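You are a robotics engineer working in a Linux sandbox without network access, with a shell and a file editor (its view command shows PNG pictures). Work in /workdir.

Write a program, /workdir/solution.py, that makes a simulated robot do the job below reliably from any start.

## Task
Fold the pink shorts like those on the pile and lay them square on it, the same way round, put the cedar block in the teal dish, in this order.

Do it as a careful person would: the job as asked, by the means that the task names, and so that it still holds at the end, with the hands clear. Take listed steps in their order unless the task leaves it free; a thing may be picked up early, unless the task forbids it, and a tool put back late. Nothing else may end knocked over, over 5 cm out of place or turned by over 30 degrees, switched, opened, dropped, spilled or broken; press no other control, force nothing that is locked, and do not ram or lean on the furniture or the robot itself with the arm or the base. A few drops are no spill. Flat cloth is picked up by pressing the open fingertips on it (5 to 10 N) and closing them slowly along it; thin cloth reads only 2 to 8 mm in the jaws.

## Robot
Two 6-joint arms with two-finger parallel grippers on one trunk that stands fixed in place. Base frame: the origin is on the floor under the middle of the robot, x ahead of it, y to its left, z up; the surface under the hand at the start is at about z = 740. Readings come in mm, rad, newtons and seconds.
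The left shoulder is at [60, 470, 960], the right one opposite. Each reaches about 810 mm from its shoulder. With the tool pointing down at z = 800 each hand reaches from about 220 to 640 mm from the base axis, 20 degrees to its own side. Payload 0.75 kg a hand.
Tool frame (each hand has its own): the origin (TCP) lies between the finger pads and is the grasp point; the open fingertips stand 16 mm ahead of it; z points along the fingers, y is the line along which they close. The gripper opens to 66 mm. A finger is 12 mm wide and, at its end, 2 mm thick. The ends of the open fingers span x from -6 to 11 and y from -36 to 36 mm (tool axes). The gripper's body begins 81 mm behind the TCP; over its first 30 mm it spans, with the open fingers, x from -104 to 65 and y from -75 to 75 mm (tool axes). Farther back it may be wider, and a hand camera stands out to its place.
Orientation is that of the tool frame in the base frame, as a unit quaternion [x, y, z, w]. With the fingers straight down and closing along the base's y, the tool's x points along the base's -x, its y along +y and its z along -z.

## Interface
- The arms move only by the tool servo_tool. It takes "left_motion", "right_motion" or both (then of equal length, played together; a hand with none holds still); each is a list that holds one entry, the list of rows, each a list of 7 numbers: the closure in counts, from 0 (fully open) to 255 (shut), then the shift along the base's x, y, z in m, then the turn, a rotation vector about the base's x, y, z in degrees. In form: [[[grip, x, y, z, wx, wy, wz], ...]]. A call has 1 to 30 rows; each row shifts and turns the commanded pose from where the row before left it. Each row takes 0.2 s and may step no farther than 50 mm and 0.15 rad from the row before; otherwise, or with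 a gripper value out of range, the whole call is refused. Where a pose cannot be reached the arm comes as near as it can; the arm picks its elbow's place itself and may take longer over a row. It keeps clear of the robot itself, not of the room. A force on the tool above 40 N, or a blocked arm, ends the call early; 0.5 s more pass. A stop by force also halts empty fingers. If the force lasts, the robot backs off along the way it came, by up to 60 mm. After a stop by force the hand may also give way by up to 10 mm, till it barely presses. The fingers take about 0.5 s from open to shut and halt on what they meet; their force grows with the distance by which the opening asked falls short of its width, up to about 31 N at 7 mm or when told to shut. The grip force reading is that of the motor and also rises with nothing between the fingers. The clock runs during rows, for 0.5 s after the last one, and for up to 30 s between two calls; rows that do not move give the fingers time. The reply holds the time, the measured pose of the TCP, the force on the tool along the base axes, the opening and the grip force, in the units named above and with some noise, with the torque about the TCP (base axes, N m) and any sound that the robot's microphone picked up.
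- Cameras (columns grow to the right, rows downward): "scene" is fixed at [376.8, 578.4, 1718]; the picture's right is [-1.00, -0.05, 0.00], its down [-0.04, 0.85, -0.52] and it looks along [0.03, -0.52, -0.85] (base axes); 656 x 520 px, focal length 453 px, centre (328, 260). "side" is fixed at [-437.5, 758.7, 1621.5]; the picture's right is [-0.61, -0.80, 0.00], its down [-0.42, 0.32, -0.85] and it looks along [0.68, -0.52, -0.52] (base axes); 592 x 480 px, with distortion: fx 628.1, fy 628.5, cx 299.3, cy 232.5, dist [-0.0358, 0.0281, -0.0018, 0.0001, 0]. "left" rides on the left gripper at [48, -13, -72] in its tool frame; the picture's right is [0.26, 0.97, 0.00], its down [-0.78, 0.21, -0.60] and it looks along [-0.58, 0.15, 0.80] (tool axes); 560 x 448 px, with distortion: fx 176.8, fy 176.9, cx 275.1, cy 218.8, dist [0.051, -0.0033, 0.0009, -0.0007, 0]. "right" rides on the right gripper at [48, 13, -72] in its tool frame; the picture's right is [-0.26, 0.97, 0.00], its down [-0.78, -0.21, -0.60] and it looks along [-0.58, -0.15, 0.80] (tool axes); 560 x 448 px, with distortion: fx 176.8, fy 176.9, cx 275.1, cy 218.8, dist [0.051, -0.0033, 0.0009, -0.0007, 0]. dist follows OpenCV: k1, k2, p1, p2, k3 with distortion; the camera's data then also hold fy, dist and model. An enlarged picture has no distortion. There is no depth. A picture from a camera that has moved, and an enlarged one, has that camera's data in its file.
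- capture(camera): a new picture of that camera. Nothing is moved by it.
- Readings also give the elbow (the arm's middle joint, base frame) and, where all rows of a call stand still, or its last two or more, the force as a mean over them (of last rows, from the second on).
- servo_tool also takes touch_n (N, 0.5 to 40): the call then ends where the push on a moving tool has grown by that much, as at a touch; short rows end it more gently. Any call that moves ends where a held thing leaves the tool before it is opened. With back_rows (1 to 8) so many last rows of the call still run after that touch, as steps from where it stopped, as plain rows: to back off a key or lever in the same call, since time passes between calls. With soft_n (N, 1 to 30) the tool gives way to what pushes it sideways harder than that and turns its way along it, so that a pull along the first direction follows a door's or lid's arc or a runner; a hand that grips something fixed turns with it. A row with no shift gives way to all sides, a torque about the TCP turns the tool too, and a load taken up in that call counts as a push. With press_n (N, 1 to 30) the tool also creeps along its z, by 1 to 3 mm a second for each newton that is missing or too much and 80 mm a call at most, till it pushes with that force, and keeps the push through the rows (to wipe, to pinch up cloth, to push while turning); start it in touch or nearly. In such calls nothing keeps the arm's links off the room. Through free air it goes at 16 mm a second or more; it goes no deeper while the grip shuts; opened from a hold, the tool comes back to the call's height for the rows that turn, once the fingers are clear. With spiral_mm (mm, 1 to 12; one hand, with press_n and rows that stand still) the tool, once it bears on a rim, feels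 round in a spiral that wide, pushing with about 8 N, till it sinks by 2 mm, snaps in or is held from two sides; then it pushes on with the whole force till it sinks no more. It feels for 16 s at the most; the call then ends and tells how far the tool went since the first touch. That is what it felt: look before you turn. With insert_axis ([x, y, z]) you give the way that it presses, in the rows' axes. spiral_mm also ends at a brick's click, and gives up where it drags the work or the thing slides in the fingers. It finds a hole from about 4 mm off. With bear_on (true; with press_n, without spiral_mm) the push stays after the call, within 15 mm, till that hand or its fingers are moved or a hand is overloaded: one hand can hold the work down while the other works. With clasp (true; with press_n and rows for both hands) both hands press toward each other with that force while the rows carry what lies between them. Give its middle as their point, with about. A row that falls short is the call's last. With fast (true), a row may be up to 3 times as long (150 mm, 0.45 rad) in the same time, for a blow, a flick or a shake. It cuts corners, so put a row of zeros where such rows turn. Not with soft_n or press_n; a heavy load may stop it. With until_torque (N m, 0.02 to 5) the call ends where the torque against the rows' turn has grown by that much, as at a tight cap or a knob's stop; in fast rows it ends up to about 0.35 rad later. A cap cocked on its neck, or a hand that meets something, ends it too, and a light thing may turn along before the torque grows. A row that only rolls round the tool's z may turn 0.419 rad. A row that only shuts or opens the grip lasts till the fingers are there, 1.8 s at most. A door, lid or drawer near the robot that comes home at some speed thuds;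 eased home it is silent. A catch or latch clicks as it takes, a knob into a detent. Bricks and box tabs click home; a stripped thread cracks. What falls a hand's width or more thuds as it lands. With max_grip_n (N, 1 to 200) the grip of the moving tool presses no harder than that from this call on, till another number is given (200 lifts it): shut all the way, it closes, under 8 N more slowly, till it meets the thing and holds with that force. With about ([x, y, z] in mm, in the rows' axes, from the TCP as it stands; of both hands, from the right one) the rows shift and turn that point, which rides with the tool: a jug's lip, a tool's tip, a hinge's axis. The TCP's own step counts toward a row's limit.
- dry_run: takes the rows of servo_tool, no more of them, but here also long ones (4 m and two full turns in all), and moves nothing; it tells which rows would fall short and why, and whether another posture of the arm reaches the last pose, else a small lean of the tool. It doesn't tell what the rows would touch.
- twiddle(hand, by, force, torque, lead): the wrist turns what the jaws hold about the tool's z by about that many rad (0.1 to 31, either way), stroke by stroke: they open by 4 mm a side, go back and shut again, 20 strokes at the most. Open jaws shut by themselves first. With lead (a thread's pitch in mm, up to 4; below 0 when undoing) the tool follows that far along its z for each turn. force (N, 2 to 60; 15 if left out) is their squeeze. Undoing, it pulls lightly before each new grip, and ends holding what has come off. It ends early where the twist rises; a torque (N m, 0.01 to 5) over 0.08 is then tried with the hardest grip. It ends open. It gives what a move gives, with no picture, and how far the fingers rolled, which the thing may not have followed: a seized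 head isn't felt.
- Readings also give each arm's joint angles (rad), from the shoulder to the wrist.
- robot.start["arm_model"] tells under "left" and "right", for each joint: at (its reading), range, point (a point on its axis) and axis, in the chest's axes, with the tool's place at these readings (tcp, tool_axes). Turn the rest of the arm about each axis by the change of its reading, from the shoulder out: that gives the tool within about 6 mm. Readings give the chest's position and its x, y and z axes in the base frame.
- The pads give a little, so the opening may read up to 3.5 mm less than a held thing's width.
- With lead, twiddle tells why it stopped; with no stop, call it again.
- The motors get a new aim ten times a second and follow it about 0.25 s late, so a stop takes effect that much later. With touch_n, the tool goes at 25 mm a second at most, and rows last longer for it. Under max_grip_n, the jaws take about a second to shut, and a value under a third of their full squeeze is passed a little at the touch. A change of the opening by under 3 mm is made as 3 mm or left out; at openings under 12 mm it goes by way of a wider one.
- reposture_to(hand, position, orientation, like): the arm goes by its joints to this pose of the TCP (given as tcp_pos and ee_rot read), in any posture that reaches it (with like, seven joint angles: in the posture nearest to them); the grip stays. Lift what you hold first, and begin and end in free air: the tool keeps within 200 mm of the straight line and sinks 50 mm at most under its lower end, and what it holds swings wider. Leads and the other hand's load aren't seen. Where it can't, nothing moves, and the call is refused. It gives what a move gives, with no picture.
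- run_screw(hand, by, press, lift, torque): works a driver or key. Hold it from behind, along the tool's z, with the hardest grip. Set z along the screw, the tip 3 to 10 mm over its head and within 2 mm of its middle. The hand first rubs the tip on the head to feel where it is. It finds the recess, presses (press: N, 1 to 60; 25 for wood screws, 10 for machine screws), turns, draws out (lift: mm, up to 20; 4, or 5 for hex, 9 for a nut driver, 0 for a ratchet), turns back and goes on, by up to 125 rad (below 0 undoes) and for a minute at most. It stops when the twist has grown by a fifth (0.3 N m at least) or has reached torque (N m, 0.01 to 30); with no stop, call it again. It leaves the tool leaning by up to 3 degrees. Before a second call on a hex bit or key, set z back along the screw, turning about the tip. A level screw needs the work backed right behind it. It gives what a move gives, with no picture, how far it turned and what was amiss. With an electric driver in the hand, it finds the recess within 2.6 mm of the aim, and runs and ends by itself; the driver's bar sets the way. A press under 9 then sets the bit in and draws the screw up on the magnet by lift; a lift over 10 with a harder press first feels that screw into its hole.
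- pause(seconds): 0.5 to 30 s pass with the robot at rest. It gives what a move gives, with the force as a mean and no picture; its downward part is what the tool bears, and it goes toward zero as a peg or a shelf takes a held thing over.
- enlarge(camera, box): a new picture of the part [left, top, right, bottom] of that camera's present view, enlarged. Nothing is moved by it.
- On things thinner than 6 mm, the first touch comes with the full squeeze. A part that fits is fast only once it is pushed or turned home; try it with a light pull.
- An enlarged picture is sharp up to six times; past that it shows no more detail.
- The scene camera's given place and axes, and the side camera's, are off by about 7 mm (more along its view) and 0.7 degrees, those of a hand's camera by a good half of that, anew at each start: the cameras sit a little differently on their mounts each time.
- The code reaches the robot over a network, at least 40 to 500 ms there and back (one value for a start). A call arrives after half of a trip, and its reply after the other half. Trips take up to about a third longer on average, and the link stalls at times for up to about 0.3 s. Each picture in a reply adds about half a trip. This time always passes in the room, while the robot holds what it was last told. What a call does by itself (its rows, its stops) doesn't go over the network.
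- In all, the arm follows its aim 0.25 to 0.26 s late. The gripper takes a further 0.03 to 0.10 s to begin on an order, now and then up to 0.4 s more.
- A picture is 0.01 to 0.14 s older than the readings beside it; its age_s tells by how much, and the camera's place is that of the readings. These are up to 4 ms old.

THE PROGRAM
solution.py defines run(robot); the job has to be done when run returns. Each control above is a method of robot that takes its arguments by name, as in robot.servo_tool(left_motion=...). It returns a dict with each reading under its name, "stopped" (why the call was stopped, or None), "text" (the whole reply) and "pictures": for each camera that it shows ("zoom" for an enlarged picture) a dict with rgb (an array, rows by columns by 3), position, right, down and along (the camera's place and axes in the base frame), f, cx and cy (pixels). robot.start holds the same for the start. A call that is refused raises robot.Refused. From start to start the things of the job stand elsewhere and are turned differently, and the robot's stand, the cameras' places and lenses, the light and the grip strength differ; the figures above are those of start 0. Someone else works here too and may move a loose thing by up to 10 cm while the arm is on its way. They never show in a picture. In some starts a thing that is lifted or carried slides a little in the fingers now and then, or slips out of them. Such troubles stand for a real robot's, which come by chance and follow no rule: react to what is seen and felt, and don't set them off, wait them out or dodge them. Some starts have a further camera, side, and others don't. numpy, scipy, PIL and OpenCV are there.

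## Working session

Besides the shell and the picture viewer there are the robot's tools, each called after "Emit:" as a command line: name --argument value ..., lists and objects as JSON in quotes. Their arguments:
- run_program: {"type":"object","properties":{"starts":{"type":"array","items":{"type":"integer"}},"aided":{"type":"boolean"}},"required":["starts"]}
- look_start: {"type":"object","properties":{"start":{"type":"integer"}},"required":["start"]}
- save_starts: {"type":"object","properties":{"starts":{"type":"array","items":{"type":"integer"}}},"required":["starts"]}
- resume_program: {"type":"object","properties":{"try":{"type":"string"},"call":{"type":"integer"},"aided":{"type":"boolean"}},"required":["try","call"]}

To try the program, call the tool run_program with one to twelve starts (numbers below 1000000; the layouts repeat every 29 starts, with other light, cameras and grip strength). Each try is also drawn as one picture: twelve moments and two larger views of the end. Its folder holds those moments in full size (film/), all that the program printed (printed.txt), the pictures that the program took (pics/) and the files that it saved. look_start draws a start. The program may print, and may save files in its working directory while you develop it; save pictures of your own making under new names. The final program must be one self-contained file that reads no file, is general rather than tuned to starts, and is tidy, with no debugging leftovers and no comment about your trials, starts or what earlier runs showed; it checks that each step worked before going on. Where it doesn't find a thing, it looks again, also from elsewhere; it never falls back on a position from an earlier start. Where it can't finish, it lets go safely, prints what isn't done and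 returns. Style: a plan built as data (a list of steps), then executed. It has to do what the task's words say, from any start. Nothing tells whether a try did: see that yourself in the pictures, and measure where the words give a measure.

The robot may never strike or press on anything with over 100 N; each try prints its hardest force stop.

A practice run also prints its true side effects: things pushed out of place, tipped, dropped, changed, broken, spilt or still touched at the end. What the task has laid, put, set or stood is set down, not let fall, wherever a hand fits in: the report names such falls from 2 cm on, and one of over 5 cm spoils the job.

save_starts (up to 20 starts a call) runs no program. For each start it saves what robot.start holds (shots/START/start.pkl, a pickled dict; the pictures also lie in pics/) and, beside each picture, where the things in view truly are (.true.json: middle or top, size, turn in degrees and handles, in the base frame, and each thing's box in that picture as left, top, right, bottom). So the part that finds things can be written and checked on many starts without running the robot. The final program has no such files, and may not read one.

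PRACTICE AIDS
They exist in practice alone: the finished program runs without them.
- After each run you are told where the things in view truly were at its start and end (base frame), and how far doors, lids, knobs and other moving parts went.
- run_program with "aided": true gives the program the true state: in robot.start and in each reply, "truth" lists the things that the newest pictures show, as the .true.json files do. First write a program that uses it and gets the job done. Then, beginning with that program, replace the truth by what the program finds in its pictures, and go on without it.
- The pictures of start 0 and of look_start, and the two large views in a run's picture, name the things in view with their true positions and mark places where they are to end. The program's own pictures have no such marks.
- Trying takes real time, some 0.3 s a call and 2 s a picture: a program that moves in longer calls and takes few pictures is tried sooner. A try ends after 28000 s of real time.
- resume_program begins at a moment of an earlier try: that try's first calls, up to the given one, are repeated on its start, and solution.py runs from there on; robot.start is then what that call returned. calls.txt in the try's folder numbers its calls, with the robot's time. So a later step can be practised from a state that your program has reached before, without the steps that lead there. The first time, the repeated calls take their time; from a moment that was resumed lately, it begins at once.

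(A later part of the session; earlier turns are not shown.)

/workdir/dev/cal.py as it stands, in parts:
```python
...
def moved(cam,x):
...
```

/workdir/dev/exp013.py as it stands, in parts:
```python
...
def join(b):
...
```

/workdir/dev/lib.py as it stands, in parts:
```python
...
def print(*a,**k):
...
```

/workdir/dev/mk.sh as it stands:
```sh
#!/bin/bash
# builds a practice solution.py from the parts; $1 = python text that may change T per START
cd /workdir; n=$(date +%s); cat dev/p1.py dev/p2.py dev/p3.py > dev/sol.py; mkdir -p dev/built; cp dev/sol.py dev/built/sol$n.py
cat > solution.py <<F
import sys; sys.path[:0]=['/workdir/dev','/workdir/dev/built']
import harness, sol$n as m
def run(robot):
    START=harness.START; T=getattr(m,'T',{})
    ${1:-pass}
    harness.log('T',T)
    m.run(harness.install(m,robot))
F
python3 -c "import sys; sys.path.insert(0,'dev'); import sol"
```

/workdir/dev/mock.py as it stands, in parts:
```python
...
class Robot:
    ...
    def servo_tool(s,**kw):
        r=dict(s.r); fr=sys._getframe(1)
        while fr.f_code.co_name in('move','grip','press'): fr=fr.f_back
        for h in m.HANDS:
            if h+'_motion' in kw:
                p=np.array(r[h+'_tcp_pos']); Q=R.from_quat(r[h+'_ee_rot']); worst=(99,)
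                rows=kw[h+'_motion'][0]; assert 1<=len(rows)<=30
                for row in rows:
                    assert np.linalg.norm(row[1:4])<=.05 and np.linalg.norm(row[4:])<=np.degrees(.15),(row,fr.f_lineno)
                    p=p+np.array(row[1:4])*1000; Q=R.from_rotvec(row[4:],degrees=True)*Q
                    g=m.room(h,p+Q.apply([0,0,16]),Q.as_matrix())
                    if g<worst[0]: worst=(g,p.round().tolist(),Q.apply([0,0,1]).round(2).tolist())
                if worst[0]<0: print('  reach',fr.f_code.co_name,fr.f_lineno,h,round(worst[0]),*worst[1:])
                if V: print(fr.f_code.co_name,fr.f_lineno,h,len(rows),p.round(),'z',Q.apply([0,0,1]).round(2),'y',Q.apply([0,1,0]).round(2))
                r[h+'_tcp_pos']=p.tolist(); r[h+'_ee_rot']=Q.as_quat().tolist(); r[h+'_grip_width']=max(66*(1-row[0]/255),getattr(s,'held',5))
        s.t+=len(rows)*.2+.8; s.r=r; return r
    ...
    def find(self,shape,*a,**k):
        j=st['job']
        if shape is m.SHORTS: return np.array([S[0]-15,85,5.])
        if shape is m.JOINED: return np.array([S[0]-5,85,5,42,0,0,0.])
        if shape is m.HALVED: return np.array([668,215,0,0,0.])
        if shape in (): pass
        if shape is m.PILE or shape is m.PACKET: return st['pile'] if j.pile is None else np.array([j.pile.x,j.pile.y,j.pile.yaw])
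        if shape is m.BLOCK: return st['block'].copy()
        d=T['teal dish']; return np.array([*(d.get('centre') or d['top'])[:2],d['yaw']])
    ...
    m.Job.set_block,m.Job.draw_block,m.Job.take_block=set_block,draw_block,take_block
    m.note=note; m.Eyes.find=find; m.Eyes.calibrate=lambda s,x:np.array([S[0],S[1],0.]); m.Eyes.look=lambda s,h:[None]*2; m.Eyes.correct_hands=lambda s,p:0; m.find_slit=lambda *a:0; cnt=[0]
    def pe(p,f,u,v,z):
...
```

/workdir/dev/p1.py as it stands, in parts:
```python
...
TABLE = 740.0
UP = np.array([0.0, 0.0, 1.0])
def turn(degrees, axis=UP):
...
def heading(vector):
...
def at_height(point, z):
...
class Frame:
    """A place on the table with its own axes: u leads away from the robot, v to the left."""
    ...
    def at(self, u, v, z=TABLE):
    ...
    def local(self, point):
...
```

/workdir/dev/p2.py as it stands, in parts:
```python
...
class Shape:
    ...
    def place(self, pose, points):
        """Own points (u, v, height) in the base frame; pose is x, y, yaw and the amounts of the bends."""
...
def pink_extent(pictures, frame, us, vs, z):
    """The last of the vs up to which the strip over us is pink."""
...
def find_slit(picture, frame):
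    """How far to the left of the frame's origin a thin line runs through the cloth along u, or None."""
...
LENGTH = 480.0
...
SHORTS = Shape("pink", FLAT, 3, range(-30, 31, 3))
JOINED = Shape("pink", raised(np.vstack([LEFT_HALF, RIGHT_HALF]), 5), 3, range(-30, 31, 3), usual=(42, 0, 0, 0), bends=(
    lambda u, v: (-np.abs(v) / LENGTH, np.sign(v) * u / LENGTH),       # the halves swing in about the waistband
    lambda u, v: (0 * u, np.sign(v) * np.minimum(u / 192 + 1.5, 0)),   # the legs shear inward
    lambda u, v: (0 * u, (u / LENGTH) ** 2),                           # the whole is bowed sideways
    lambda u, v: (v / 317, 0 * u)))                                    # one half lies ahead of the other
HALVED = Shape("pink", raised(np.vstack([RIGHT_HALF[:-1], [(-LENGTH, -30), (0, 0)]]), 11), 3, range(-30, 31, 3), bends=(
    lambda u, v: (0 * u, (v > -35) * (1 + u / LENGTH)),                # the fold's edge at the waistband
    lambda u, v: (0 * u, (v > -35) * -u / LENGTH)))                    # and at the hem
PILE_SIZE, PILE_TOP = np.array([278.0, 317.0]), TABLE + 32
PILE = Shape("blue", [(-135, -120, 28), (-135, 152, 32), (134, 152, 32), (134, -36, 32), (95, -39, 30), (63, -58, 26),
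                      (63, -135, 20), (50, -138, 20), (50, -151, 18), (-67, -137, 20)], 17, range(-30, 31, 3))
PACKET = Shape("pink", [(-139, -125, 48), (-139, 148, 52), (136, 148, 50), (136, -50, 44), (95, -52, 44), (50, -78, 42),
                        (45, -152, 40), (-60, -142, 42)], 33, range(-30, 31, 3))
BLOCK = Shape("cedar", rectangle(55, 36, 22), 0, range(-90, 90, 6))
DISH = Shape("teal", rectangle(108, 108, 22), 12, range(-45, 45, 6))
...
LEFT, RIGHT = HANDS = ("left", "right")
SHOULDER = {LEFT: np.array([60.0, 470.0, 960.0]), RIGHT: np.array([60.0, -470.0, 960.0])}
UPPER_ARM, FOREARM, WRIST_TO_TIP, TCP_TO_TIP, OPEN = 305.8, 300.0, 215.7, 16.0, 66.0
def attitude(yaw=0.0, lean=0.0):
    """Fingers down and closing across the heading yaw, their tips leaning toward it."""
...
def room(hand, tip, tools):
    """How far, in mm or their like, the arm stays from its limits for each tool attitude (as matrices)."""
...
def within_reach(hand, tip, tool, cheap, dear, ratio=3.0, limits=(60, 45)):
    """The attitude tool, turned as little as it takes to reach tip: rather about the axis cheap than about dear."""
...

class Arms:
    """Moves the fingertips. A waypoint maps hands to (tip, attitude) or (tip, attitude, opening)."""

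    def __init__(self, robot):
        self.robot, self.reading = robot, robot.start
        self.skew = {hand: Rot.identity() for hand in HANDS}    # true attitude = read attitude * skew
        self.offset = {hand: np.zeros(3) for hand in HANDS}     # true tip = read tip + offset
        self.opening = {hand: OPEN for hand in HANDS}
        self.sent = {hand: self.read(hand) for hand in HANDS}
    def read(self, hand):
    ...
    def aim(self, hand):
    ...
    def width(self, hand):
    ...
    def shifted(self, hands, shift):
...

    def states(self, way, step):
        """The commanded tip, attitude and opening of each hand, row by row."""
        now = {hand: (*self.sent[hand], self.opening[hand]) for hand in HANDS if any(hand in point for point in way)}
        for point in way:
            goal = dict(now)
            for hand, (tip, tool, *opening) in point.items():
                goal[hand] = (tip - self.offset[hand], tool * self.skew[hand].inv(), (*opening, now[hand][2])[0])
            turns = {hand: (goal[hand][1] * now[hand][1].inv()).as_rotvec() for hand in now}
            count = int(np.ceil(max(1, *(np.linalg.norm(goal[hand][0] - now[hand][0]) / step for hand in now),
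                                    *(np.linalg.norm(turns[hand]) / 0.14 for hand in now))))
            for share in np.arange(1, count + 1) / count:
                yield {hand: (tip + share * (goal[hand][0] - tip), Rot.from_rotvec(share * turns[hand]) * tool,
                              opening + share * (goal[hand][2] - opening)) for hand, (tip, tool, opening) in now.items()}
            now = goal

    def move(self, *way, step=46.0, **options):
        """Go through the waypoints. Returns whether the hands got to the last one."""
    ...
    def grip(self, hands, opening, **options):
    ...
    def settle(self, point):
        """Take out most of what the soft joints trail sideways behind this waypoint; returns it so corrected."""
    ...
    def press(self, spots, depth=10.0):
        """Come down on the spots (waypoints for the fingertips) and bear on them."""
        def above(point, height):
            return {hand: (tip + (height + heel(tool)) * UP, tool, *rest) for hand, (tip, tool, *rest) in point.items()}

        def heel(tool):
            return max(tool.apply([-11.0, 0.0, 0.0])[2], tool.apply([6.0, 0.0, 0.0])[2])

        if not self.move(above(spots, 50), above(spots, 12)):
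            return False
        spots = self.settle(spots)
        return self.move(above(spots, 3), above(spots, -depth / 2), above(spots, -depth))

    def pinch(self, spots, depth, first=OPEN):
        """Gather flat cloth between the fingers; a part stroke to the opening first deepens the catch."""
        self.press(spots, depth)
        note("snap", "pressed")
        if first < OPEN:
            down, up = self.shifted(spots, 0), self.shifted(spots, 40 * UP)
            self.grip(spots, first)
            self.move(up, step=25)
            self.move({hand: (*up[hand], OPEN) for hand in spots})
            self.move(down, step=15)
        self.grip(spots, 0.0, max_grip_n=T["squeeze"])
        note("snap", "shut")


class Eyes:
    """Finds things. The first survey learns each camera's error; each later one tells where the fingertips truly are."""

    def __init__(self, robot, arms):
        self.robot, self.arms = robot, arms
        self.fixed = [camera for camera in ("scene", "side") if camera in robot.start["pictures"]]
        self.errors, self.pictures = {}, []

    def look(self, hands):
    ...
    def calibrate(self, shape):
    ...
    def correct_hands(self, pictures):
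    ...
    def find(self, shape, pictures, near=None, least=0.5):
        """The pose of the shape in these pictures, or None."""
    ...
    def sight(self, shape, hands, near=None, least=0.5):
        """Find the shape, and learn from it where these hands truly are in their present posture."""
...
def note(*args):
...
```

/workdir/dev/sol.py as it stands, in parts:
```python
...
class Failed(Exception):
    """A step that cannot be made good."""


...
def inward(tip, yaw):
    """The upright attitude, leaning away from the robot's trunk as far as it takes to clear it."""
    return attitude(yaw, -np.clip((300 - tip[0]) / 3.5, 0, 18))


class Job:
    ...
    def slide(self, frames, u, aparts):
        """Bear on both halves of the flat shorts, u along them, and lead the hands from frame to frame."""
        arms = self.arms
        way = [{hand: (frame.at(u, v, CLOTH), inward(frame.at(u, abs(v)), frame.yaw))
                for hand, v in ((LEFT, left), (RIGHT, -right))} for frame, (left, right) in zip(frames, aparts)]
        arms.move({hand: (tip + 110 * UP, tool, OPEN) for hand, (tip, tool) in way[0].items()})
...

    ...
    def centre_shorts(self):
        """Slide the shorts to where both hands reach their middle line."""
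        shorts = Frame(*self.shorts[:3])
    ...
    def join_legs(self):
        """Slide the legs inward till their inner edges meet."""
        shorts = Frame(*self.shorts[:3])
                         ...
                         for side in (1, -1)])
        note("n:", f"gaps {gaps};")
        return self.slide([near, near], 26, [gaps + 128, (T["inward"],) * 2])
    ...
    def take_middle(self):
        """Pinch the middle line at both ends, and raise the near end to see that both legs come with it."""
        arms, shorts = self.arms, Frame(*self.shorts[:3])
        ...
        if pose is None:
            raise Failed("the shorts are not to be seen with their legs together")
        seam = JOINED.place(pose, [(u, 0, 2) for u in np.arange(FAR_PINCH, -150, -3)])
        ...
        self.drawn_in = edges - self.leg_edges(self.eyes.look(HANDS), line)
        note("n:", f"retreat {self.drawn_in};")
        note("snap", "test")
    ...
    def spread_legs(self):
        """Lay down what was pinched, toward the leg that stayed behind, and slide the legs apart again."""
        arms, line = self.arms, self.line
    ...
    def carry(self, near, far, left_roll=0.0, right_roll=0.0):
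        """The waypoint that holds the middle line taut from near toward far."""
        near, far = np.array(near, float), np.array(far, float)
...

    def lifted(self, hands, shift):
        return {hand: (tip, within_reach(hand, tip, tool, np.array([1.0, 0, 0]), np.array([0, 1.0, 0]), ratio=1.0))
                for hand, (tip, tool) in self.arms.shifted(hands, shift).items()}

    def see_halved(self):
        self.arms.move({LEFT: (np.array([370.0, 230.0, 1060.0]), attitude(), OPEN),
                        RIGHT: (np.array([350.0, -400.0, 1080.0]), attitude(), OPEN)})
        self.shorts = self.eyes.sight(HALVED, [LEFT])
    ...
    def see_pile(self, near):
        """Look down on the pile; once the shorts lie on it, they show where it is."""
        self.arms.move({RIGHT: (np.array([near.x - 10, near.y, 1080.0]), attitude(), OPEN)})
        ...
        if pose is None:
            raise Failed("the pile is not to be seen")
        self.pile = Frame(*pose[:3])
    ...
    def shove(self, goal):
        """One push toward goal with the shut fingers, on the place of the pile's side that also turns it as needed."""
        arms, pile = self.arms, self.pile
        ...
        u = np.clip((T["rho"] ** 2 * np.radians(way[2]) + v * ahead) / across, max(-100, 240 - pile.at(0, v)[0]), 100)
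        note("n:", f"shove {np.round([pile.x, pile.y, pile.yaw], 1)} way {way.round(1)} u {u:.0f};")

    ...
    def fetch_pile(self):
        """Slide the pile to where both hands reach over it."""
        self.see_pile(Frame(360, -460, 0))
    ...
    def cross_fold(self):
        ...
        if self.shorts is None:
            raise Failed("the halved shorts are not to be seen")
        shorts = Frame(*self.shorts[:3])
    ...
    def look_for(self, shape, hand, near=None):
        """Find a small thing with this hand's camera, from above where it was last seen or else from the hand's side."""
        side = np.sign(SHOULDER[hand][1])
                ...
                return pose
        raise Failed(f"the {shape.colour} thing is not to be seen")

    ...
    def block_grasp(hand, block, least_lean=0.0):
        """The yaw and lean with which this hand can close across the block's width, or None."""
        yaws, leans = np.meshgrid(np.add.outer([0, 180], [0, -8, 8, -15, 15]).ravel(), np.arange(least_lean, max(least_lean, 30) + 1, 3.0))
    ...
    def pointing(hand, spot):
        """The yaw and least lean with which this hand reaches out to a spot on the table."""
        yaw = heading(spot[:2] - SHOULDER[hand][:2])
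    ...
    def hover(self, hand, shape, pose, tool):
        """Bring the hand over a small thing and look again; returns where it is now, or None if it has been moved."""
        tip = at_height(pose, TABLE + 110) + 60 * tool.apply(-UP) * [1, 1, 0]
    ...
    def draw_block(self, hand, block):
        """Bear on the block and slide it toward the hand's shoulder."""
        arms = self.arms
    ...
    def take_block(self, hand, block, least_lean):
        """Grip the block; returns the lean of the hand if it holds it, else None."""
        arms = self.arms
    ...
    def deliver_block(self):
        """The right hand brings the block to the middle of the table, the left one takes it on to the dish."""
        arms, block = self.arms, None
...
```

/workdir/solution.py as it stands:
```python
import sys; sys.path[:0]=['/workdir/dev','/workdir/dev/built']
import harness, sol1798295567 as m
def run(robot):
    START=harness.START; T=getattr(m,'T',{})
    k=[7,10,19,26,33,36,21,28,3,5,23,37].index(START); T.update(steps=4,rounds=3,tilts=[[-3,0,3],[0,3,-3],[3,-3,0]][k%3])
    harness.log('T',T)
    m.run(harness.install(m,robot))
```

```bash
cd /workdir && cat > dev/p3.py <<'E'
# ---------------------------------------------------------------- the job

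class Failed(Exception):
    """A step that cannot be made good."""


CLOTH = TABLE + 2
NEAR_PINCH, FAR_PINCH = 62 - LENGTH, -48.0      # where the middle line is taken, in the shorts' frame
HOME = {LEFT: (np.array([340.0, 420.0, 1020.0]), attitude(), OPEN), RIGHT: (np.array([340.0, -420.0, 1020.0]), attitude(), OPEN)}
SURVEY = {LEFT: (np.array([330.0, 210.0, 1060.0]), attitude(), OPEN), RIGHT: (np.array([330.0, -210.0, 1060.0]), attitude(), OPEN)}
LONGEST_PUSH, RELAY = 190.0, (410.0, 0.0)
T = dict(squeeze=28, tilt=2.5, first1=66, left=2, shift=20, keep=0.5, rho=150, depth=10, depth1=12, inward=110, bias=-3, taut=2, outer=240, phi=3.5,
         taut2=-3, spread=55, open1=22, iron1=45, first=36, far=325, iron2=15, open2=26, pitch=45, last=4, low=22, lean=12, level=9)


def inward(tip, yaw):
    """The upright attitude, leaning away from the robot's trunk as far as it takes to clear it."""
    return attitude(yaw, -np.clip((300 - tip[0]) / 3.5, 0, 18))


class Job:
    def __init__(self, robot):
        self.arms = Arms(robot)
        self.eyes = Eyes(robot, self.arms)
        self.shorts = self.work_place = self.line = self.spots = self.span = self.drawn_in = None
        self.pile = self.pile_home = self.under = self.dish = None

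    def survey(self):
        self.arms.move(SURVEY)
        self.shorts = self.eyes.calibrate(SHORTS)
        if self.shorts is None:
            return False
        self.dish = self.look_for(DISH, LEFT, here=True)
        self.work_place = Frame(0.75 * Frame(*self.shorts[:3]).at(NEAR_PINCH, 0)[0] + 49, 44, 6)
        return True

    def look_elsewhere(self):
        for hand in HANDS:
            SURVEY[hand][0][:] += [25, 0, -20]
        return True

    # ---- folding the shorts in half

    def slide(self, frames, u, aparts):
        """Bear on both halves of the flat shorts, u along them, and lead the hands from frame to frame."""
        arms = self.arms
        way = [{hand: (frame.at(u, v, CLOTH), inward(frame.at(u, abs(v)), frame.yaw))
                for hand, v in ((LEFT, left), (RIGHT, -right))} for frame, (left, right) in zip(frames, aparts)]
        arms.move({hand: (tip + 110 * UP, tool, OPEN) for hand, (tip, tool) in way[0].items()})
        slid = arms.press(way[0], depth=9)
        if slid:
            extra = {hand: arms.aim(hand)[0] - way[0][hand][0] for hand in HANDS}
            slid = arms.move({hand: (tip + extra[hand], tool) for hand, (tip, tool) in way[1].items()}, step=14)
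        arms.move(arms.shifted(HANDS, [10, 0, 50]))
        return slid

    def see_flat(self):
        self.arms.move(SURVEY)
        self.shorts = self.eyes.sight(SHORTS, HANDS)
        if self.shorts is None:
            raise Failed("the flat shorts are not to be seen")
        shorts = Frame(*self.shorts[:3])
        return Frame(*shorts.at(NEAR_PINCH, 0)[:2], shorts.yaw)

    def centre_shorts(self):
        """Slide the shorts to where both hands reach their middle line."""
        shorts, goal = Frame(*self.shorts[:3]), self.work_place
        self.slide([Frame(*shorts.at(NEAR_PINCH, 0)[:2], shorts.yaw), goal], 180, [(180, 180), (184, 184)])
        now = self.see_flat()
        return abs(now.x - goal.x) < 35 and abs(now.y - goal.y) < 32 and abs(now.yaw - goal.yaw) < 8

    def join_legs(self):
        """Slide the legs inward till their inner edges meet."""
        shorts = Frame(*self.shorts[:3])
        near = Frame(*shorts.at(NEAR_PINCH, 0)[:2], shorts.yaw)
        gaps = np.array([side * pink_extent(self.eyes.pictures, near, np.arange(-10, 11, 5), side * np.arange(130, -20, -1.5), TABLE + 4)
                         for side in (1, -1)])
        note("n:", f"gaps {gaps};")
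        return self.slide([near, near], 26, [gaps + 128, (T["inward"],) * 2])

    @staticmethod
    def middle_spots(near, far):
        """The hands on the middle line. The right one is canted, so that the left leg cannot slip under its finger."""
        line = Frame(near[0], near[1], heading(far - near))
        near_tool = turn(T["tilt"], line.u) * inward(near, line.yaw)
        far_tool = within_reach(LEFT, far - 12 * UP, attitude(line.yaw), line.v, UP, ratio=1.7, limits=(46, 18))
        return {RIGHT: (near, within_reach(RIGHT, near, near_tool, line.v, line.u, limits=(8, 3))), LEFT: (far, far_tool)}

    @staticmethod
    def leg_edges(pictures, line):
        return np.array([side * pink_extent(pictures, line, np.arange(-15, 80, 5), side * np.arange(120, 370, 2), TABLE + 6)
                         for side in (1, -1)])

    def take_middle(self):
        """Pinch the middle line at both ends, and raise the near end to see that both legs come with it."""
        arms, shorts = self.arms, Frame(*self.shorts[:3])
        spots = self.middle_spots(shorts.at(NEAR_PINCH, 0, CLOTH), shorts.at(FAR_PINCH, 0, CLOTH))
        arms.move({LEFT: (spots[LEFT][0] + [-70, 60, 150], spots[LEFT][1]),
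                   RIGHT: (spots[RIGHT][0] + [15, -25, 130], spots[RIGHT][1])})
        pose = self.eyes.sight(JOINED, HANDS)
        if pose is None:
            raise Failed("the shorts are not to be seen with their legs together")
        seam = JOINED.place(pose, [(u, 0, 2) for u in np.arange(FAR_PINCH, -150, -3)])
        far = seam[np.argmax(np.linalg.norm((seam - SHOULDER[LEFT])[:, :2], axis=1) < 702)]
        near = JOINED.place(pose, (NEAR_PINCH, 0, 2))
        line = Frame(near[0], near[1], heading(far - near))
        near = line.at(max(0, 228 - near[0]), find_slit(self.eyes.pictures[1], line) or 0.0, CLOTH)
        self.line = line = Frame(near[0], near[1], line.yaw)
        edges = self.leg_edges(self.eyes.pictures, line)
        self.spots = self.middle_spots(near + (T["bias"] + T.pop("spoil", 0)) * line.v, far - 3 * line.v)
        note("n:", f"tilt {T['tilt']} first {T['first1']}")
        if not arms.pinch(self.spots, T["depth1"], T["first1"]):
            raise Failed("the middle line of the shorts is out of reach")
        self.span = np.linalg.norm(arms.tip(LEFT) - arms.tip(RIGHT)) + T["taut"]
        arms.move(self.carry(at_height(near + [15, 0, 0], 850), at_height(far, 772)), step=25)
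        self.drawn_in = edges - self.leg_edges(self.eyes.look(HANDS), line)
        note("n:", f"retreat {self.drawn_in};")
        note("snap", "test")
        return self.drawn_in.min() >= max(15, 0.4 * self.drawn_in.max()) and arms.holding(HANDS)

    def spread_legs(self):
        """Lay down what was pinched, toward the leg that stayed behind, and slide the legs apart again."""
        arms, line = self.arms, self.line
        side = 1 if self.drawn_in[0] < self.drawn_in[1] else -1
        near, far = (self.spots[hand] for hand in (RIGHT, LEFT))

        def beside(aside, height):
            tip = near[0] + aside * side * line.v + height * UP
            return {RIGHT: (tip, within_reach(RIGHT, tip, near[1], line.u, line.v))}

        arms.move({LEFT: (far[0] - 8 * UP, far[1])}, step=25)
        arms.grip([LEFT], OPEN)
        arms.move(arms.lifted([LEFT], 100 * UP), {LEFT: HOME[LEFT]})
        arms.move(beside(20, 10), step=25)
        arms.grip([RIGHT], 24.0)
        arms.move(beside(65, 14), beside(65, 120), step=20)
        self.slide([line, self.work_place], 26, [(115, 115), 115 + np.clip(self.drawn_in, 0, 60) + T["spread"]])
        note("snap", "spread")
        self.see_flat()
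        return True

    def carry(self, near, far, left_roll=0.0, right_roll=0.0):
        """The waypoint that holds the middle line taut from near toward far."""
        near, far = np.array(near, float), np.array(far, float)
        far = near + self.span * (far - near) / np.linalg.norm(far - near)
        now = Frame(0, 0, heading(far - near))
        return {hand: (tip, within_reach(hand, tip, turn(-roll, now.u) * turn(now.yaw - self.line.yaw) * self.spots[hand][1], now.u, now.v))
                for hand, tip, roll in ((LEFT, far, left_roll), (RIGHT, near, right_roll))}

    def halve(self):
        """Lift till the halves hang together, lay them down sideways and stroke the pinched ridge flat."""
        arms, carry = self.arms, self.carry
        near, far = (self.spots[hand][0] for hand in (RIGHT, LEFT))
        start = np.array([(255, -200, 1003), (565, -85, 940)], float)
        end = np.array([(255, 178, TABLE + 14), (620, min(205, self.dish[1] - 125), TABLE + 14)], float)
        arms.move(carry(at_height(near + [20, 0, 0], 920), at_height(far, 880)),
                  carry(at_height(near + [25, 0, 0], 1045), at_height(far, 975), 22),
                  carry(*(start + [0, 0, 35]), 45, 20), step=35)
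        note("snap", "hang")
        if not arms.holding(HANDS):
            raise Failed("the shorts slipped from the fingers")
        arms.move(*(carry(*(start + share * (end - start)), left, right) for share, left, right in
                    ((0, 45, 20), (0.3, 45, 20), (0.6, 35, 15), (0.85, 28, 0), (1, 24, 0))), step=44)
        arms.grip(HANDS, T["open1"])
        arms.move(carry(*(end + [[0, T["iron1"], 2], [0, 0.7 * T["iron1"], 6]]), 24, 0), step=20)
        arms.move(arms.lifted(HANDS, [0, -15, 110]))
        return True

    def see_halved(self):
        self.arms.move({LEFT: (np.array([370.0, 230.0, 1060.0]), attitude(), OPEN),
                        RIGHT: (np.array([350.0, -400.0, 1080.0]), attitude(), OPEN)})
        self.shorts = self.eyes.sight(HALVED, [LEFT])
        return self.shorts is not None

    # ---- sliding the pile

    def see_pile(self, near):
        """Look down on the pile; once the shorts lie on it, they show where it is."""
        for aside in ([-10, 0], [50, 60], [20, -80]):
            self.arms.move({RIGHT: (np.array([*np.add([near.x, near.y], aside), 1080.0]), attitude(), OPEN)})
            pose = self.eyes.sight(PILE if self.under is None else PACKET, [RIGHT], least=0.3)
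            if pose is not None:
                self.pile = Frame(*pose[:3])
                if self.under is not None:
                    self.pile = Frame(*self.pile.at(self.under.x, self.under.y)[:2], self.pile.yaw + self.under.yaw)
                return
        raise Failed("the pile is not to be seen")

    def shove(self, goal):
        """One push toward goal with the shut fingers, on the place of the pile's side that also turns it as needed."""
        arms, pile = self.arms, self.pile
        way = np.array([goal.x - pile.x, goal.y - pile.y, goal.yaw - pile.yaw])
        way /= np.ceil(abs(way[1]) / LONGEST_PUSH)
        middle = Frame(0, 0, pile.yaw + way[2] / 2)
        ahead, across = middle.local(way)
        ahead, side = np.clip(ahead, *np.array([-0.45, 0.45]) * abs(across)), -np.sign(across)
        end = Frame(*Frame(pile.x, pile.y, middle.yaw).at(ahead, across)[:2], pile.yaw + way[2])
        u = (T["rho"] ** 2 * np.radians(way[2]) + side * 155 * ahead) / across
        u = np.clip(u, max(-85, 250 - pile.at(0, side * 155)[0]), 90 if side > 0 else 40)
        v = 162.0 if side > 0 else -10 + np.interp(u, PILE.corners[[0, -1, -2], 0], PILE.corners[[0, -1, -2], 1])
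        note("n:", f"shove {np.round([pile.x, pile.y, pile.yaw], 1)} way {way.round(1)} u {u:.0f};")

        def point(share, clear, height):
            frame = Frame(*(np.array([pile.x, pile.y, pile.yaw]) * (1 - share) + np.array([end.x, end.y, end.yaw]) * share))
            tip = frame.at(u, v + side * clear, height)
            tool = turn(np.clip((300 - tip[0]) / 3.5, 0, 18), frame.v) * attitude(frame.yaw + 90, -side * T["lean"])
            return {RIGHT: (tip, within_reach(RIGHT, tip, tool, frame.v, frame.u), 0.0)}

        height = level = TABLE + T["level"]
        share, going = 0.0, arms.move(point(0, 32, level + 150), point(0, 32, level + 15), point(0, 30, level + 3), point(0, 14, level + 3), step=40)
        while going and share < 1:
            height = arms.aim(RIGHT)[0][2] + 0.5 * (level - arms.tip(RIGHT)[2])
            share += 1 / 3
            going = arms.move(point(min(share, 1), -5, height), step=20)
        arms.move(arms.lifted([RIGHT], 25 * side * end.v + 10 * UP), arms.lifted([RIGHT], 40 * side * end.v + 150 * UP))
        self.see_pile(end)

    def move_pile(self, goal, tolerance):
        for _ in range(5):
            if abs(goal.y - self.pile.y) < tolerance:
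                return True
            self.shove(goal)
        return False

    def fetch_pile(self):
        """Slide the pile to where both hands reach over it."""
        self.see_pile(Frame(360, -460, 0))
        home = self.pile_home = self.pile
        x = min(420, home.x + 0.25 * abs(home.y + 200))
        goal = Frame(x, 0, np.interp(x, [360, 420], [4, 11]))
        clear = goal.local(HALVED.place(self.shorts, HALVED.points))[:, 1].min() - 14 - PILE_SIZE[1] / 2
        goal.y = np.clip(clear / goal.v[1], -250, -200)
        note("goal", [goal.x, goal.y, goal.yaw])
        return self.move_pile(goal, 24)

    def return_pile(self):
        """Slide the pile back, leaving a gap between it and the robot's trunk."""
        home = self.pile_home
        self.move_pile(Frame(max(home.x, min(345, home.x + 25)), home.y, home.yaw), 16)
        return np.hypot(self.pile.x - home.x, self.pile.y - home.y) < 45 and abs(self.pile.yaw - home.yaw) < 25

    # ---- folding the shorts across, onto the pile

    @staticmethod
    def across(frame, tips, pitch=0.0):
        """The waypoint with both hands on a line across the frame, closing along its u."""
        tilt = turn(-pitch, frame.v)
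        return {hand: (tip, within_reach(hand, tip, tilt * tool, frame.v, tilt.apply(frame.u), ratio=1.5)) for hand, tool, tip in
                zip(HANDS, (attitude(frame.yaw - 90, 36), attitude(frame.yaw + 90)), tips)}

    def measure_pile(self):
        """See the pile with the hands in the posture in which they will lay the shorts on it."""
        pile = self.pile
        self.arms.move(self.across(pile, [pile.at(0, 190, 930), pile.at(0, -60, 930)]))
        pose = self.eyes.sight(PILE, HANDS, near=(pile.x, pile.y, 130))
        if pose is not None:
            self.pile, self.over_pile = Frame(*pose), dict(self.arms.offset)
        return pose is not None

    def take_across(self):
        """Pinch both layers of the halved shorts on the line where they are to fold."""
        arms, shorts, cross = self.arms, Frame(*self.shorts[:3]), T["shift"] - PILE_SIZE[0]
        arms.move(self.across(shorts, [shorts.at(cross, 30, 900), shorts.at(cross, -230, 900)]))
        self.shorts = self.eyes.sight(HALVED, HANDS)
        if self.shorts is None:
            raise Failed("the halved shorts are not to be seen")
        shorts = Frame(*self.shorts[:3])
        self.fold_edge = shorts.local(HALVED.place(self.shorts, [(0, 0, 0), (cross, -17, 0)]))[:, 1]
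        self.line = line = Frame(*shorts.at(cross + 140 * np.radians(T["phi"]), 0)[:2], shorts.yaw - T["phi"])
        self.inset = getattr(self, "inset", 27) + 15
        spots = self.across(line, line.at(np.zeros(2), np.array([self.fold_edge[1] - self.inset, -T["outer"]]), CLOTH))
        spots[RIGHT] = (spots[RIGHT][0], within_reach(RIGHT, spots[RIGHT][0], attitude(line.yaw + 90), line.u, line.v, ratio=9))
        if arms.pinch(spots, T["depth"], T["first"]) and arms.holding(HANDS):
            return True
        arms.grip(HANDS, OPEN)
        arms.move(arms.lifted(HANDS, 80 * UP))
        return False

    def lay_on_pile(self):
        """Lift till both ends hang, draw them over the pile from its far edge, and stroke the pinched ridge flat."""
        arms, line, pile = self.arms, self.line, self.pile
        ridge = 29 + (OPEN - T["first"]) / 2
        taken = np.array([line.local(arms.tip(hand))[1] for hand in HANDS]) + np.array([0.5, -0.5]) * T["taut2"]
        left_edge = (PILE_SIZE[1] - self.fold_edge.max()) / 2 + T['left']

        def over(ahead, height, pitch):
            frame = Frame(*pile.at(ahead - PILE_SIZE[0] / 2, 0)[:2], pile.yaw - T["phi"] * T["keep"])
            return self.across(frame, frame.at(np.zeros(2), left_edge + taken, PILE_TOP + height), pitch)

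        arms.move(self.across(line, line.at(np.zeros(2), taken, 800)), step=25)
        note("snap", "test2")
        arms.move(self.across(line, line.at(np.zeros(2), taken, 1090 - ridge), 25), step=35)
        arms.offset.update(self.over_pile)
        far, pitch, hang, last = T["far"], T["pitch"], PILE_SIZE[0] - T["shift"] + 6 - ridge, ridge + T["last"]
        arms.move(over(far - 25, hang + 55, pitch), over(far, hang + 20, pitch), step=35)
        note("snap", "hang2")
        if not arms.holding(HANDS):
            raise Failed("the shorts slipped from the fingers")
        arms.move(over(far - 5, hang - 20, pitch), over(0.5 * (far + last), 0.5 * hang, pitch * 0.8),
                  over(last + 20, T["low"] + 12, 15), over(last, T["low"], 10), step=30)
        note("snap", "laid2")
        arms.grip(HANDS, T["open2"])
        arms.move(over(last - ridge - T["iron2"], T["low"] + 2, -10), step=20)
        arms.move({**arms.lifted([LEFT], [0, 55, 75]), **arms.lifted([RIGHT], 100 * UP)})
        return True

    def see_packet(self):
        pile = self.pile
        self.arms.move({LEFT: (np.array([300.0, 420.0, 1000.0]), attitude(), OPEN),
                        RIGHT: (np.array([pile.x - 60, pile.y + 10, 1100.0]), attitude(8, -8), OPEN)})
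        note("snap", "end")
        pose = self.eyes.sight(PACKET, [RIGHT], near=(pile.x, pile.y, 80), least=0.2)
        if pose is not None:
            self.under = Frame(*Frame(*pose[:3]).local([pile.x, pile.y]), pile.yaw - pose[2])
        return pose is not None

    # ---- the block

    def look_for(self, shape, hand, near=None, here=False):
        """Find a small thing with this hand's camera, from above where it was last seen or else from the hand's side."""
        side = np.sign(SHOULDER[hand][1])
        views = [(470, 400 * side, 1020), (430, 150 * side, 1050), (480, 560 * side, 980)]
        first = [self.arms.aim(hand)[0]] if here else [] if near is None else [(min(near[0] - 60, 520), near[1], 960)]
        for view in first + views:
            self.arms.move({hand: reachable(hand, np.array(view, float), attitude())})
            pose = self.eyes.find(shape, self.eyes.look([hand]))
            if pose is not None:
                return pose
        raise Failed(f"the {shape.colour} thing is not to be seen")

    @staticmethod
    def block_grasp(hand, block, least_lean=0.0):
        """The yaw and lean with which this hand can close across the block's width, or None."""
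        yaws, leans = np.meshgrid(np.add.outer([0, 180], [0, -8, 8, -15, 15]).ravel(), np.arange(least_lean, max(least_lean, 30) + 1, 3.0))
        options = sorted((lean + 1.5 * abs((yaw + 90) % 180 - 90), (block[2] + yaw + 180) % 360 - 180, lean)
                         for yaw, lean in zip(yaws.ravel(), leans.ravel()))
        return next(((yaw, lean) for _, yaw, lean in options if abs(yaw - heading(block[:2] - SHOULDER[hand][:2])) < 110 and
                     all(room(hand, at_height(block, z), attitude(yaw, lean).as_matrix()) > 6 for z in (TABLE, TABLE + 70))), None)

    @staticmethod
    def pointing(hand, spot):
        """The yaw and least lean with which this hand reaches out to a spot on the table."""
        yaw = heading(spot[:2] - SHOULDER[hand][:2])
        return yaw, next((lean for lean in range(0, 46, 3) if room(hand, at_height(spot, TABLE + 30), attitude(yaw, lean).as_matrix()) > 8), 45)

    def hover(self, hand, shape, pose, tool):
        """Bring the hand over a small thing and look again; returns where it is now, or None if it has been moved."""
        tip = at_height(pose, TABLE + 110) + 60 * tool.apply(-UP) * [1, 1, 0]
        self.arms.move({hand: (tip, tool)})
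        pictures = self.eyes.look([hand])
        seen = self.eyes.find(shape, pictures, near=(*pose[:2], 160))
        if seen is None or np.linalg.norm(seen[:2] - pose[:2]) > 25:
            return None
        self.eyes.correct_hands(pictures)
        return seen

    def draw_block(self, hand, block):
        """Bear on the block and slide it toward the hand's shoulder."""
        arms = self.arms
        yaw, lean = self.pointing(hand, block)
        arms.grip([hand], OPEN)
        block = self.hover(hand, BLOCK, block, attitude(yaw, lean))
        if block is not None:
            arms.press({hand: (at_height(block, BLOCK.top), attitude(yaw, lean), 8.0)}, depth=7)
            way = np.linalg.norm(block[:2] - SHOULDER[hand][:2]) - 560
            arms.move(arms.shifted([hand], turn(yaw).apply([-np.clip(way, 25, 110), 0, 0])), step=15)
            arms.move(arms.shifted([hand], 90 * UP))

    def take_block(self, hand, block, least_lean):
        """Grip the block; returns the lean of the hand if it holds it, else None."""
        arms = self.arms
        grasp = self.block_grasp(hand, block, least_lean)
        if grasp is None:
            return self.draw_block(hand, block)
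        arms.grip([hand], OPEN)
        block = self.hover(hand, BLOCK, block, attitude(*grasp))
        grasp = None if block is None else self.block_grasp(hand, block, least_lean)
        if grasp is None:
            return None
        tool = attitude(*grasp)
        spot = at_height(block, TABLE + 8) + 6 * tool.apply(UP) * [1, 1, 0]
        above = {hand: (spot + 32 * UP, tool)}
        arms.move({hand: (spot + 80 * UP, tool)}, above)
        lower = arms.settle(above)[hand][0] - (32 + 0.5 * (arms.tip(hand)[2] - above[hand][0][2])) * UP
        if arms.move({hand: (lower, tool)}, step=12) and arms.tip(hand)[2] < TABLE + 17:
            if arms.grip([hand], 0.0, max_grip_n=25) and 28 < arms.width(hand) < 42:
                self.held_at = arms.tip(hand)[2] - TABLE
                return grasp[1]
        arms.grip([hand], OPEN)
        arms.move(arms.shifted([hand], 90 * UP))
        return None

    def set_block(self, hand, spot, tool):
        arms = self.arms
        above = {hand: (spot + (self.held_at + 35) * UP + 6 * tool.apply(UP) * [1, 1, 0], tool)}
        if arms.move(above) and arms.width(hand) > 28:
            arms.move({hand: (arms.settle(above)[hand][0] - 37 * UP, tool)}, step=12)
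        if not arms.grip([hand], 54):
            arms.grip([hand], 54)
        arms.move(arms.shifted([hand], 60 * UP - 40 * tool.apply(UP)))

    def deliver_block(self):
        """The right hand brings the block to the middle of the table, the left one takes it on to the dish."""
        arms, block = self.arms, None
        for _ in range(10):
            hand = RIGHT if block is None or block[1] < -130 else LEFT
            arms.move({other: HOME[other] for other in HANDS if other != hand})
            block = self.look_for(BLOCK, hand, block)
            if np.abs(Frame(*self.dish).local(block)).max() < 38:
                return True
            if hand != (RIGHT if block[1] < -130 else LEFT):
                continue
            lean = self.take_block(hand, block, 15.0 if hand == RIGHT else self.pointing(LEFT, self.dish)[1])
            if lean is None:
                continue
            carried = arms.move(arms.shifted([hand], 50 * UP))
            if hand == RIGHT:
                corner = self.pile.at(PILE_SIZE[0] / 2 + 55, PILE_SIZE[1] / 2 + 55, TABLE + 55)
                if carried and block[1] < corner[1]:
                    tool = within_reach(hand, corner, attitude(self.pointing(hand, corner)[0], lean), turn(25).apply([0, 1, 0]), UP)
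                    carried = arms.move({hand: (corner, tool)})
                spot, tool = at_height(RELAY, TABLE), attitude(-10, lean)
            else:
                tool = attitude(self.pointing(hand, self.dish)[0], lean)
                dish = self.hover(hand, DISH, self.dish, tool) if carried else self.dish
                self.dish = self.look_for(DISH, hand, self.dish) if dish is None else dish
                yaw, least = self.pointing(hand, self.dish)
                spot, tool = at_height(self.dish, TABLE + 4), attitude(yaw, max(lean, least))
            if carried and arms.width(hand) > 28:
                self.set_block(hand, spot, tool)
                block = spot
            else:
                arms.move(arms.shifted([hand], 60 * UP))
                block = arms.tip(hand)
        return False

    # ---- ending

    def clear_hands(self):
        """Lower what is still held, let go of it, and take the hands away."""
        arms = self.arms
        full = [hand for hand in HANDS if arms.opening[hand] == 0 and arms.holding([hand])]
        if full:
            arms.move({hand: reachable(hand, at_height(arms.aim(hand)[0], TABLE + 12), arms.aim(hand)[1]) for hand in full}, touch_n=25)
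            arms.grip(full, OPEN)
        arms.move({hand: arms.lifted([hand], max(0, 900 - arms.tip(hand)[2]) * UP)[hand] for hand in HANDS})
        return arms.move(HOME)


def run(robot):
    job = Job(robot)
    note("job", job)
    plan = [    # what is to be done, the step that does it and checks it, and what is done before it is tried again
        ("find the shorts and the dish", job.survey, [job.look_elsewhere]),
        ("slide the shorts within reach of both hands", job.centre_shorts, []),
        ("bring the legs together", job.join_legs, [job.see_flat]),
        ("take the shorts by their middle line", job.take_middle, [job.spread_legs, job.join_legs]),
        ("fold the shorts in half", job.halve, []),
        ("find the halved shorts", job.see_halved, []),
        ("slide the pile within reach of both hands", job.fetch_pile, []),
        ("measure the pile", job.measure_pile, []),
        ("take the shorts by their cross line", job.take_across, []),
        ("fold the shorts onto the pile", job.lay_on_pile, []),
        ("check the folded shorts", job.see_packet, []),
        ("slide the pile back to its place", job.return_pile, []),
        ("put the block in the dish", job.deliver_block, []),
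    ][:T.get("steps", 99)]
    try:
        while plan:
            _, step, remedies = plan[0]
            note("step", step.__name__)
            for tries_left in (2, 1, 0):
                if step():
                    break
                if not tries_left:
                    raise Failed("three tries did not do it")
                for remedy in remedies:
                    remedy()
            plan.pop(0)
        note("snap", "final")
    except (Failed, robot.Refused) as trouble:
        print(f"Stopped: {trouble}. Not done: " + "; ".join(name for name, _, _ in plan))
        note("snap", "failed")
    job.clear_hands()
E
python3 - <<'E'
p=open('/workdir/dev/p2.py').read()
old=p[p.index('    def pinch(self'):p.index('class Eyes')]
new='''    def pinch(self, spots, depth, first=OPEN):
        """Gather flat cloth between the fingers; a part stroke to the opening first deepens the catch."""
        if not self.press(spots, depth):
            return False
        note("snap", "pressed")
        if first < OPEN:
            down, up = self.shifted(spots, 0), self.shifted(spots, 40 * UP)
            self.grip(spots, first)
            self.move(up, step=25)
            self.move({hand: (*up[hand], OPEN) for hand in spots})
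            self.move(down, step=15)
        self.grip(spots, 0.0, max_grip_n=T["squeeze"])
        note("snap", "shut")
        return True


'''
p=p.replace(old,new)
p=p.replace('''        return self.move(above(spots, 3), above(spots, -depth / 2), above(spots, -depth))
''','''        pressed = self.move(above(spots, 3), above(spots, -depth / 2), above(spots, -depth))
        return pressed or all(self.aim(hand)[0][2] < min(spots[hand][0][2], self.tip(hand)[2]) - 2 for hand in spots)
''')
p=p.replace('''    def states(self, way, step):''','''    def lifted(self, hands, shift):
        return {hand: reachable(hand, *point) for hand, point in self.shifted(hands, shift).items()}

    def holding(self, hands):
        return all(self.width(hand) > 1.0 for hand in hands)

    def states(self, way, step):''')
p=p.replace('''class Arms:''','''def reachable(hand, tip, tool):
    return tip, within_reach(hand, tip, tool, np.array([1.0, 0, 0]), np.array([0, 1.0, 0]), ratio=1.0)


class Arms:''')
open('/workdir/dev/p2.py','w').write(p)
m=open('/workdir/dev/mock.py').read()
m=m.replace("    m.note=note;","    if 'sh' not in globals(): sh=m.Job.see_pile\n    def see_pile(self,near):\n        if self.pile is not None: self.pile=near\n        sh(self,near)\n    m.Job.see_pile=see_pile\n    m.note=note;")
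m=m.replace("if shape is m.SHORTS: return np.array([S[0]-15,85,5.])","if shape is m.SHORTS: return np.array([*j.work_place.at(418,0)[:2],6.])").replace("np.array([S[0]-5,85,5,42,0,0,0.])","np.array([*j.work_place.at(425,0)[:2],5,42,0,0,0.])")
m=m.replace("in('move','grip','press')","in('move','grip','press','pinch')")
open('/workdir/dev/mock.py','w').write(m)
E
dev/mk.sh && python3 dev/mock.py 0 5 7 10 19 21 23 33 37 | cut -c1-140
```

```text
  reach halve 652 left -7 [617.0, 232.0, 770.0] [0.6, -0.35, -0.72]
start 0 time 187
  reach halve 652 left -7 [617.0, 232.0, 770.0] [0.6, -0.35, -0.72]
start 5 time 187
  reach halve 652 left -17 [613.0, 220.0, 767.0] [0.67, -0.25, -0.7]
  reach lay_on_pile 782 left -2 [506.0, -28.0, 1052.0] [0.67, -0.65, -0.35]
start 7 time 212
  reach halve 652 left -17 [613.0, 220.0, 767.0] [0.67, -0.25, -0.7]
  reach lay_on_pile 782 left -2 [507.0, -27.0, 1052.0] [0.67, -0.65, -0.35]
start 10 time 216
  reach halve 652 left -47 [613.0, 211.0, 767.0] [0.67, -0.27, -0.69]
  reach lay_on_pile 782 left -2 [507.0, -27.0, 1052.0] [0.67, -0.65, -0.35]
start 19 time 216
  reach halve 652 left -7 [617.0, 232.0, 770.0] [0.6, -0.35, -0.72]
  drawn [ 719. -252.  -98.] [ 615. -287.  -98.]
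start 21 time 228
  reach lay_on_pile 782 left -2 [507.0, -27.0, 1052.0] [0.67, -0.65, -0.35]
start 23 time 216
  reach halve 652 left -17 [613.0, 220.0, 767.0] [0.67, -0.25, -0.7]
  reach lay_on_pile 782 left -2 [507.0, -27.0, 1052.0] [0.67, -0.65, -0.35]
  drawn [ 651. -271.  -57.] [ 591. -291.  -57.]
start 33 time 201
  reach halve 652 left -7 [617.0, 232.0, 770.0] [0.6, -0.35, -0.72]
  reach lay_on_pile 782 left -2 [515.0, -58.0, 1052.0] [0.68, -0.67, -0.3]
start 37 time 214
```

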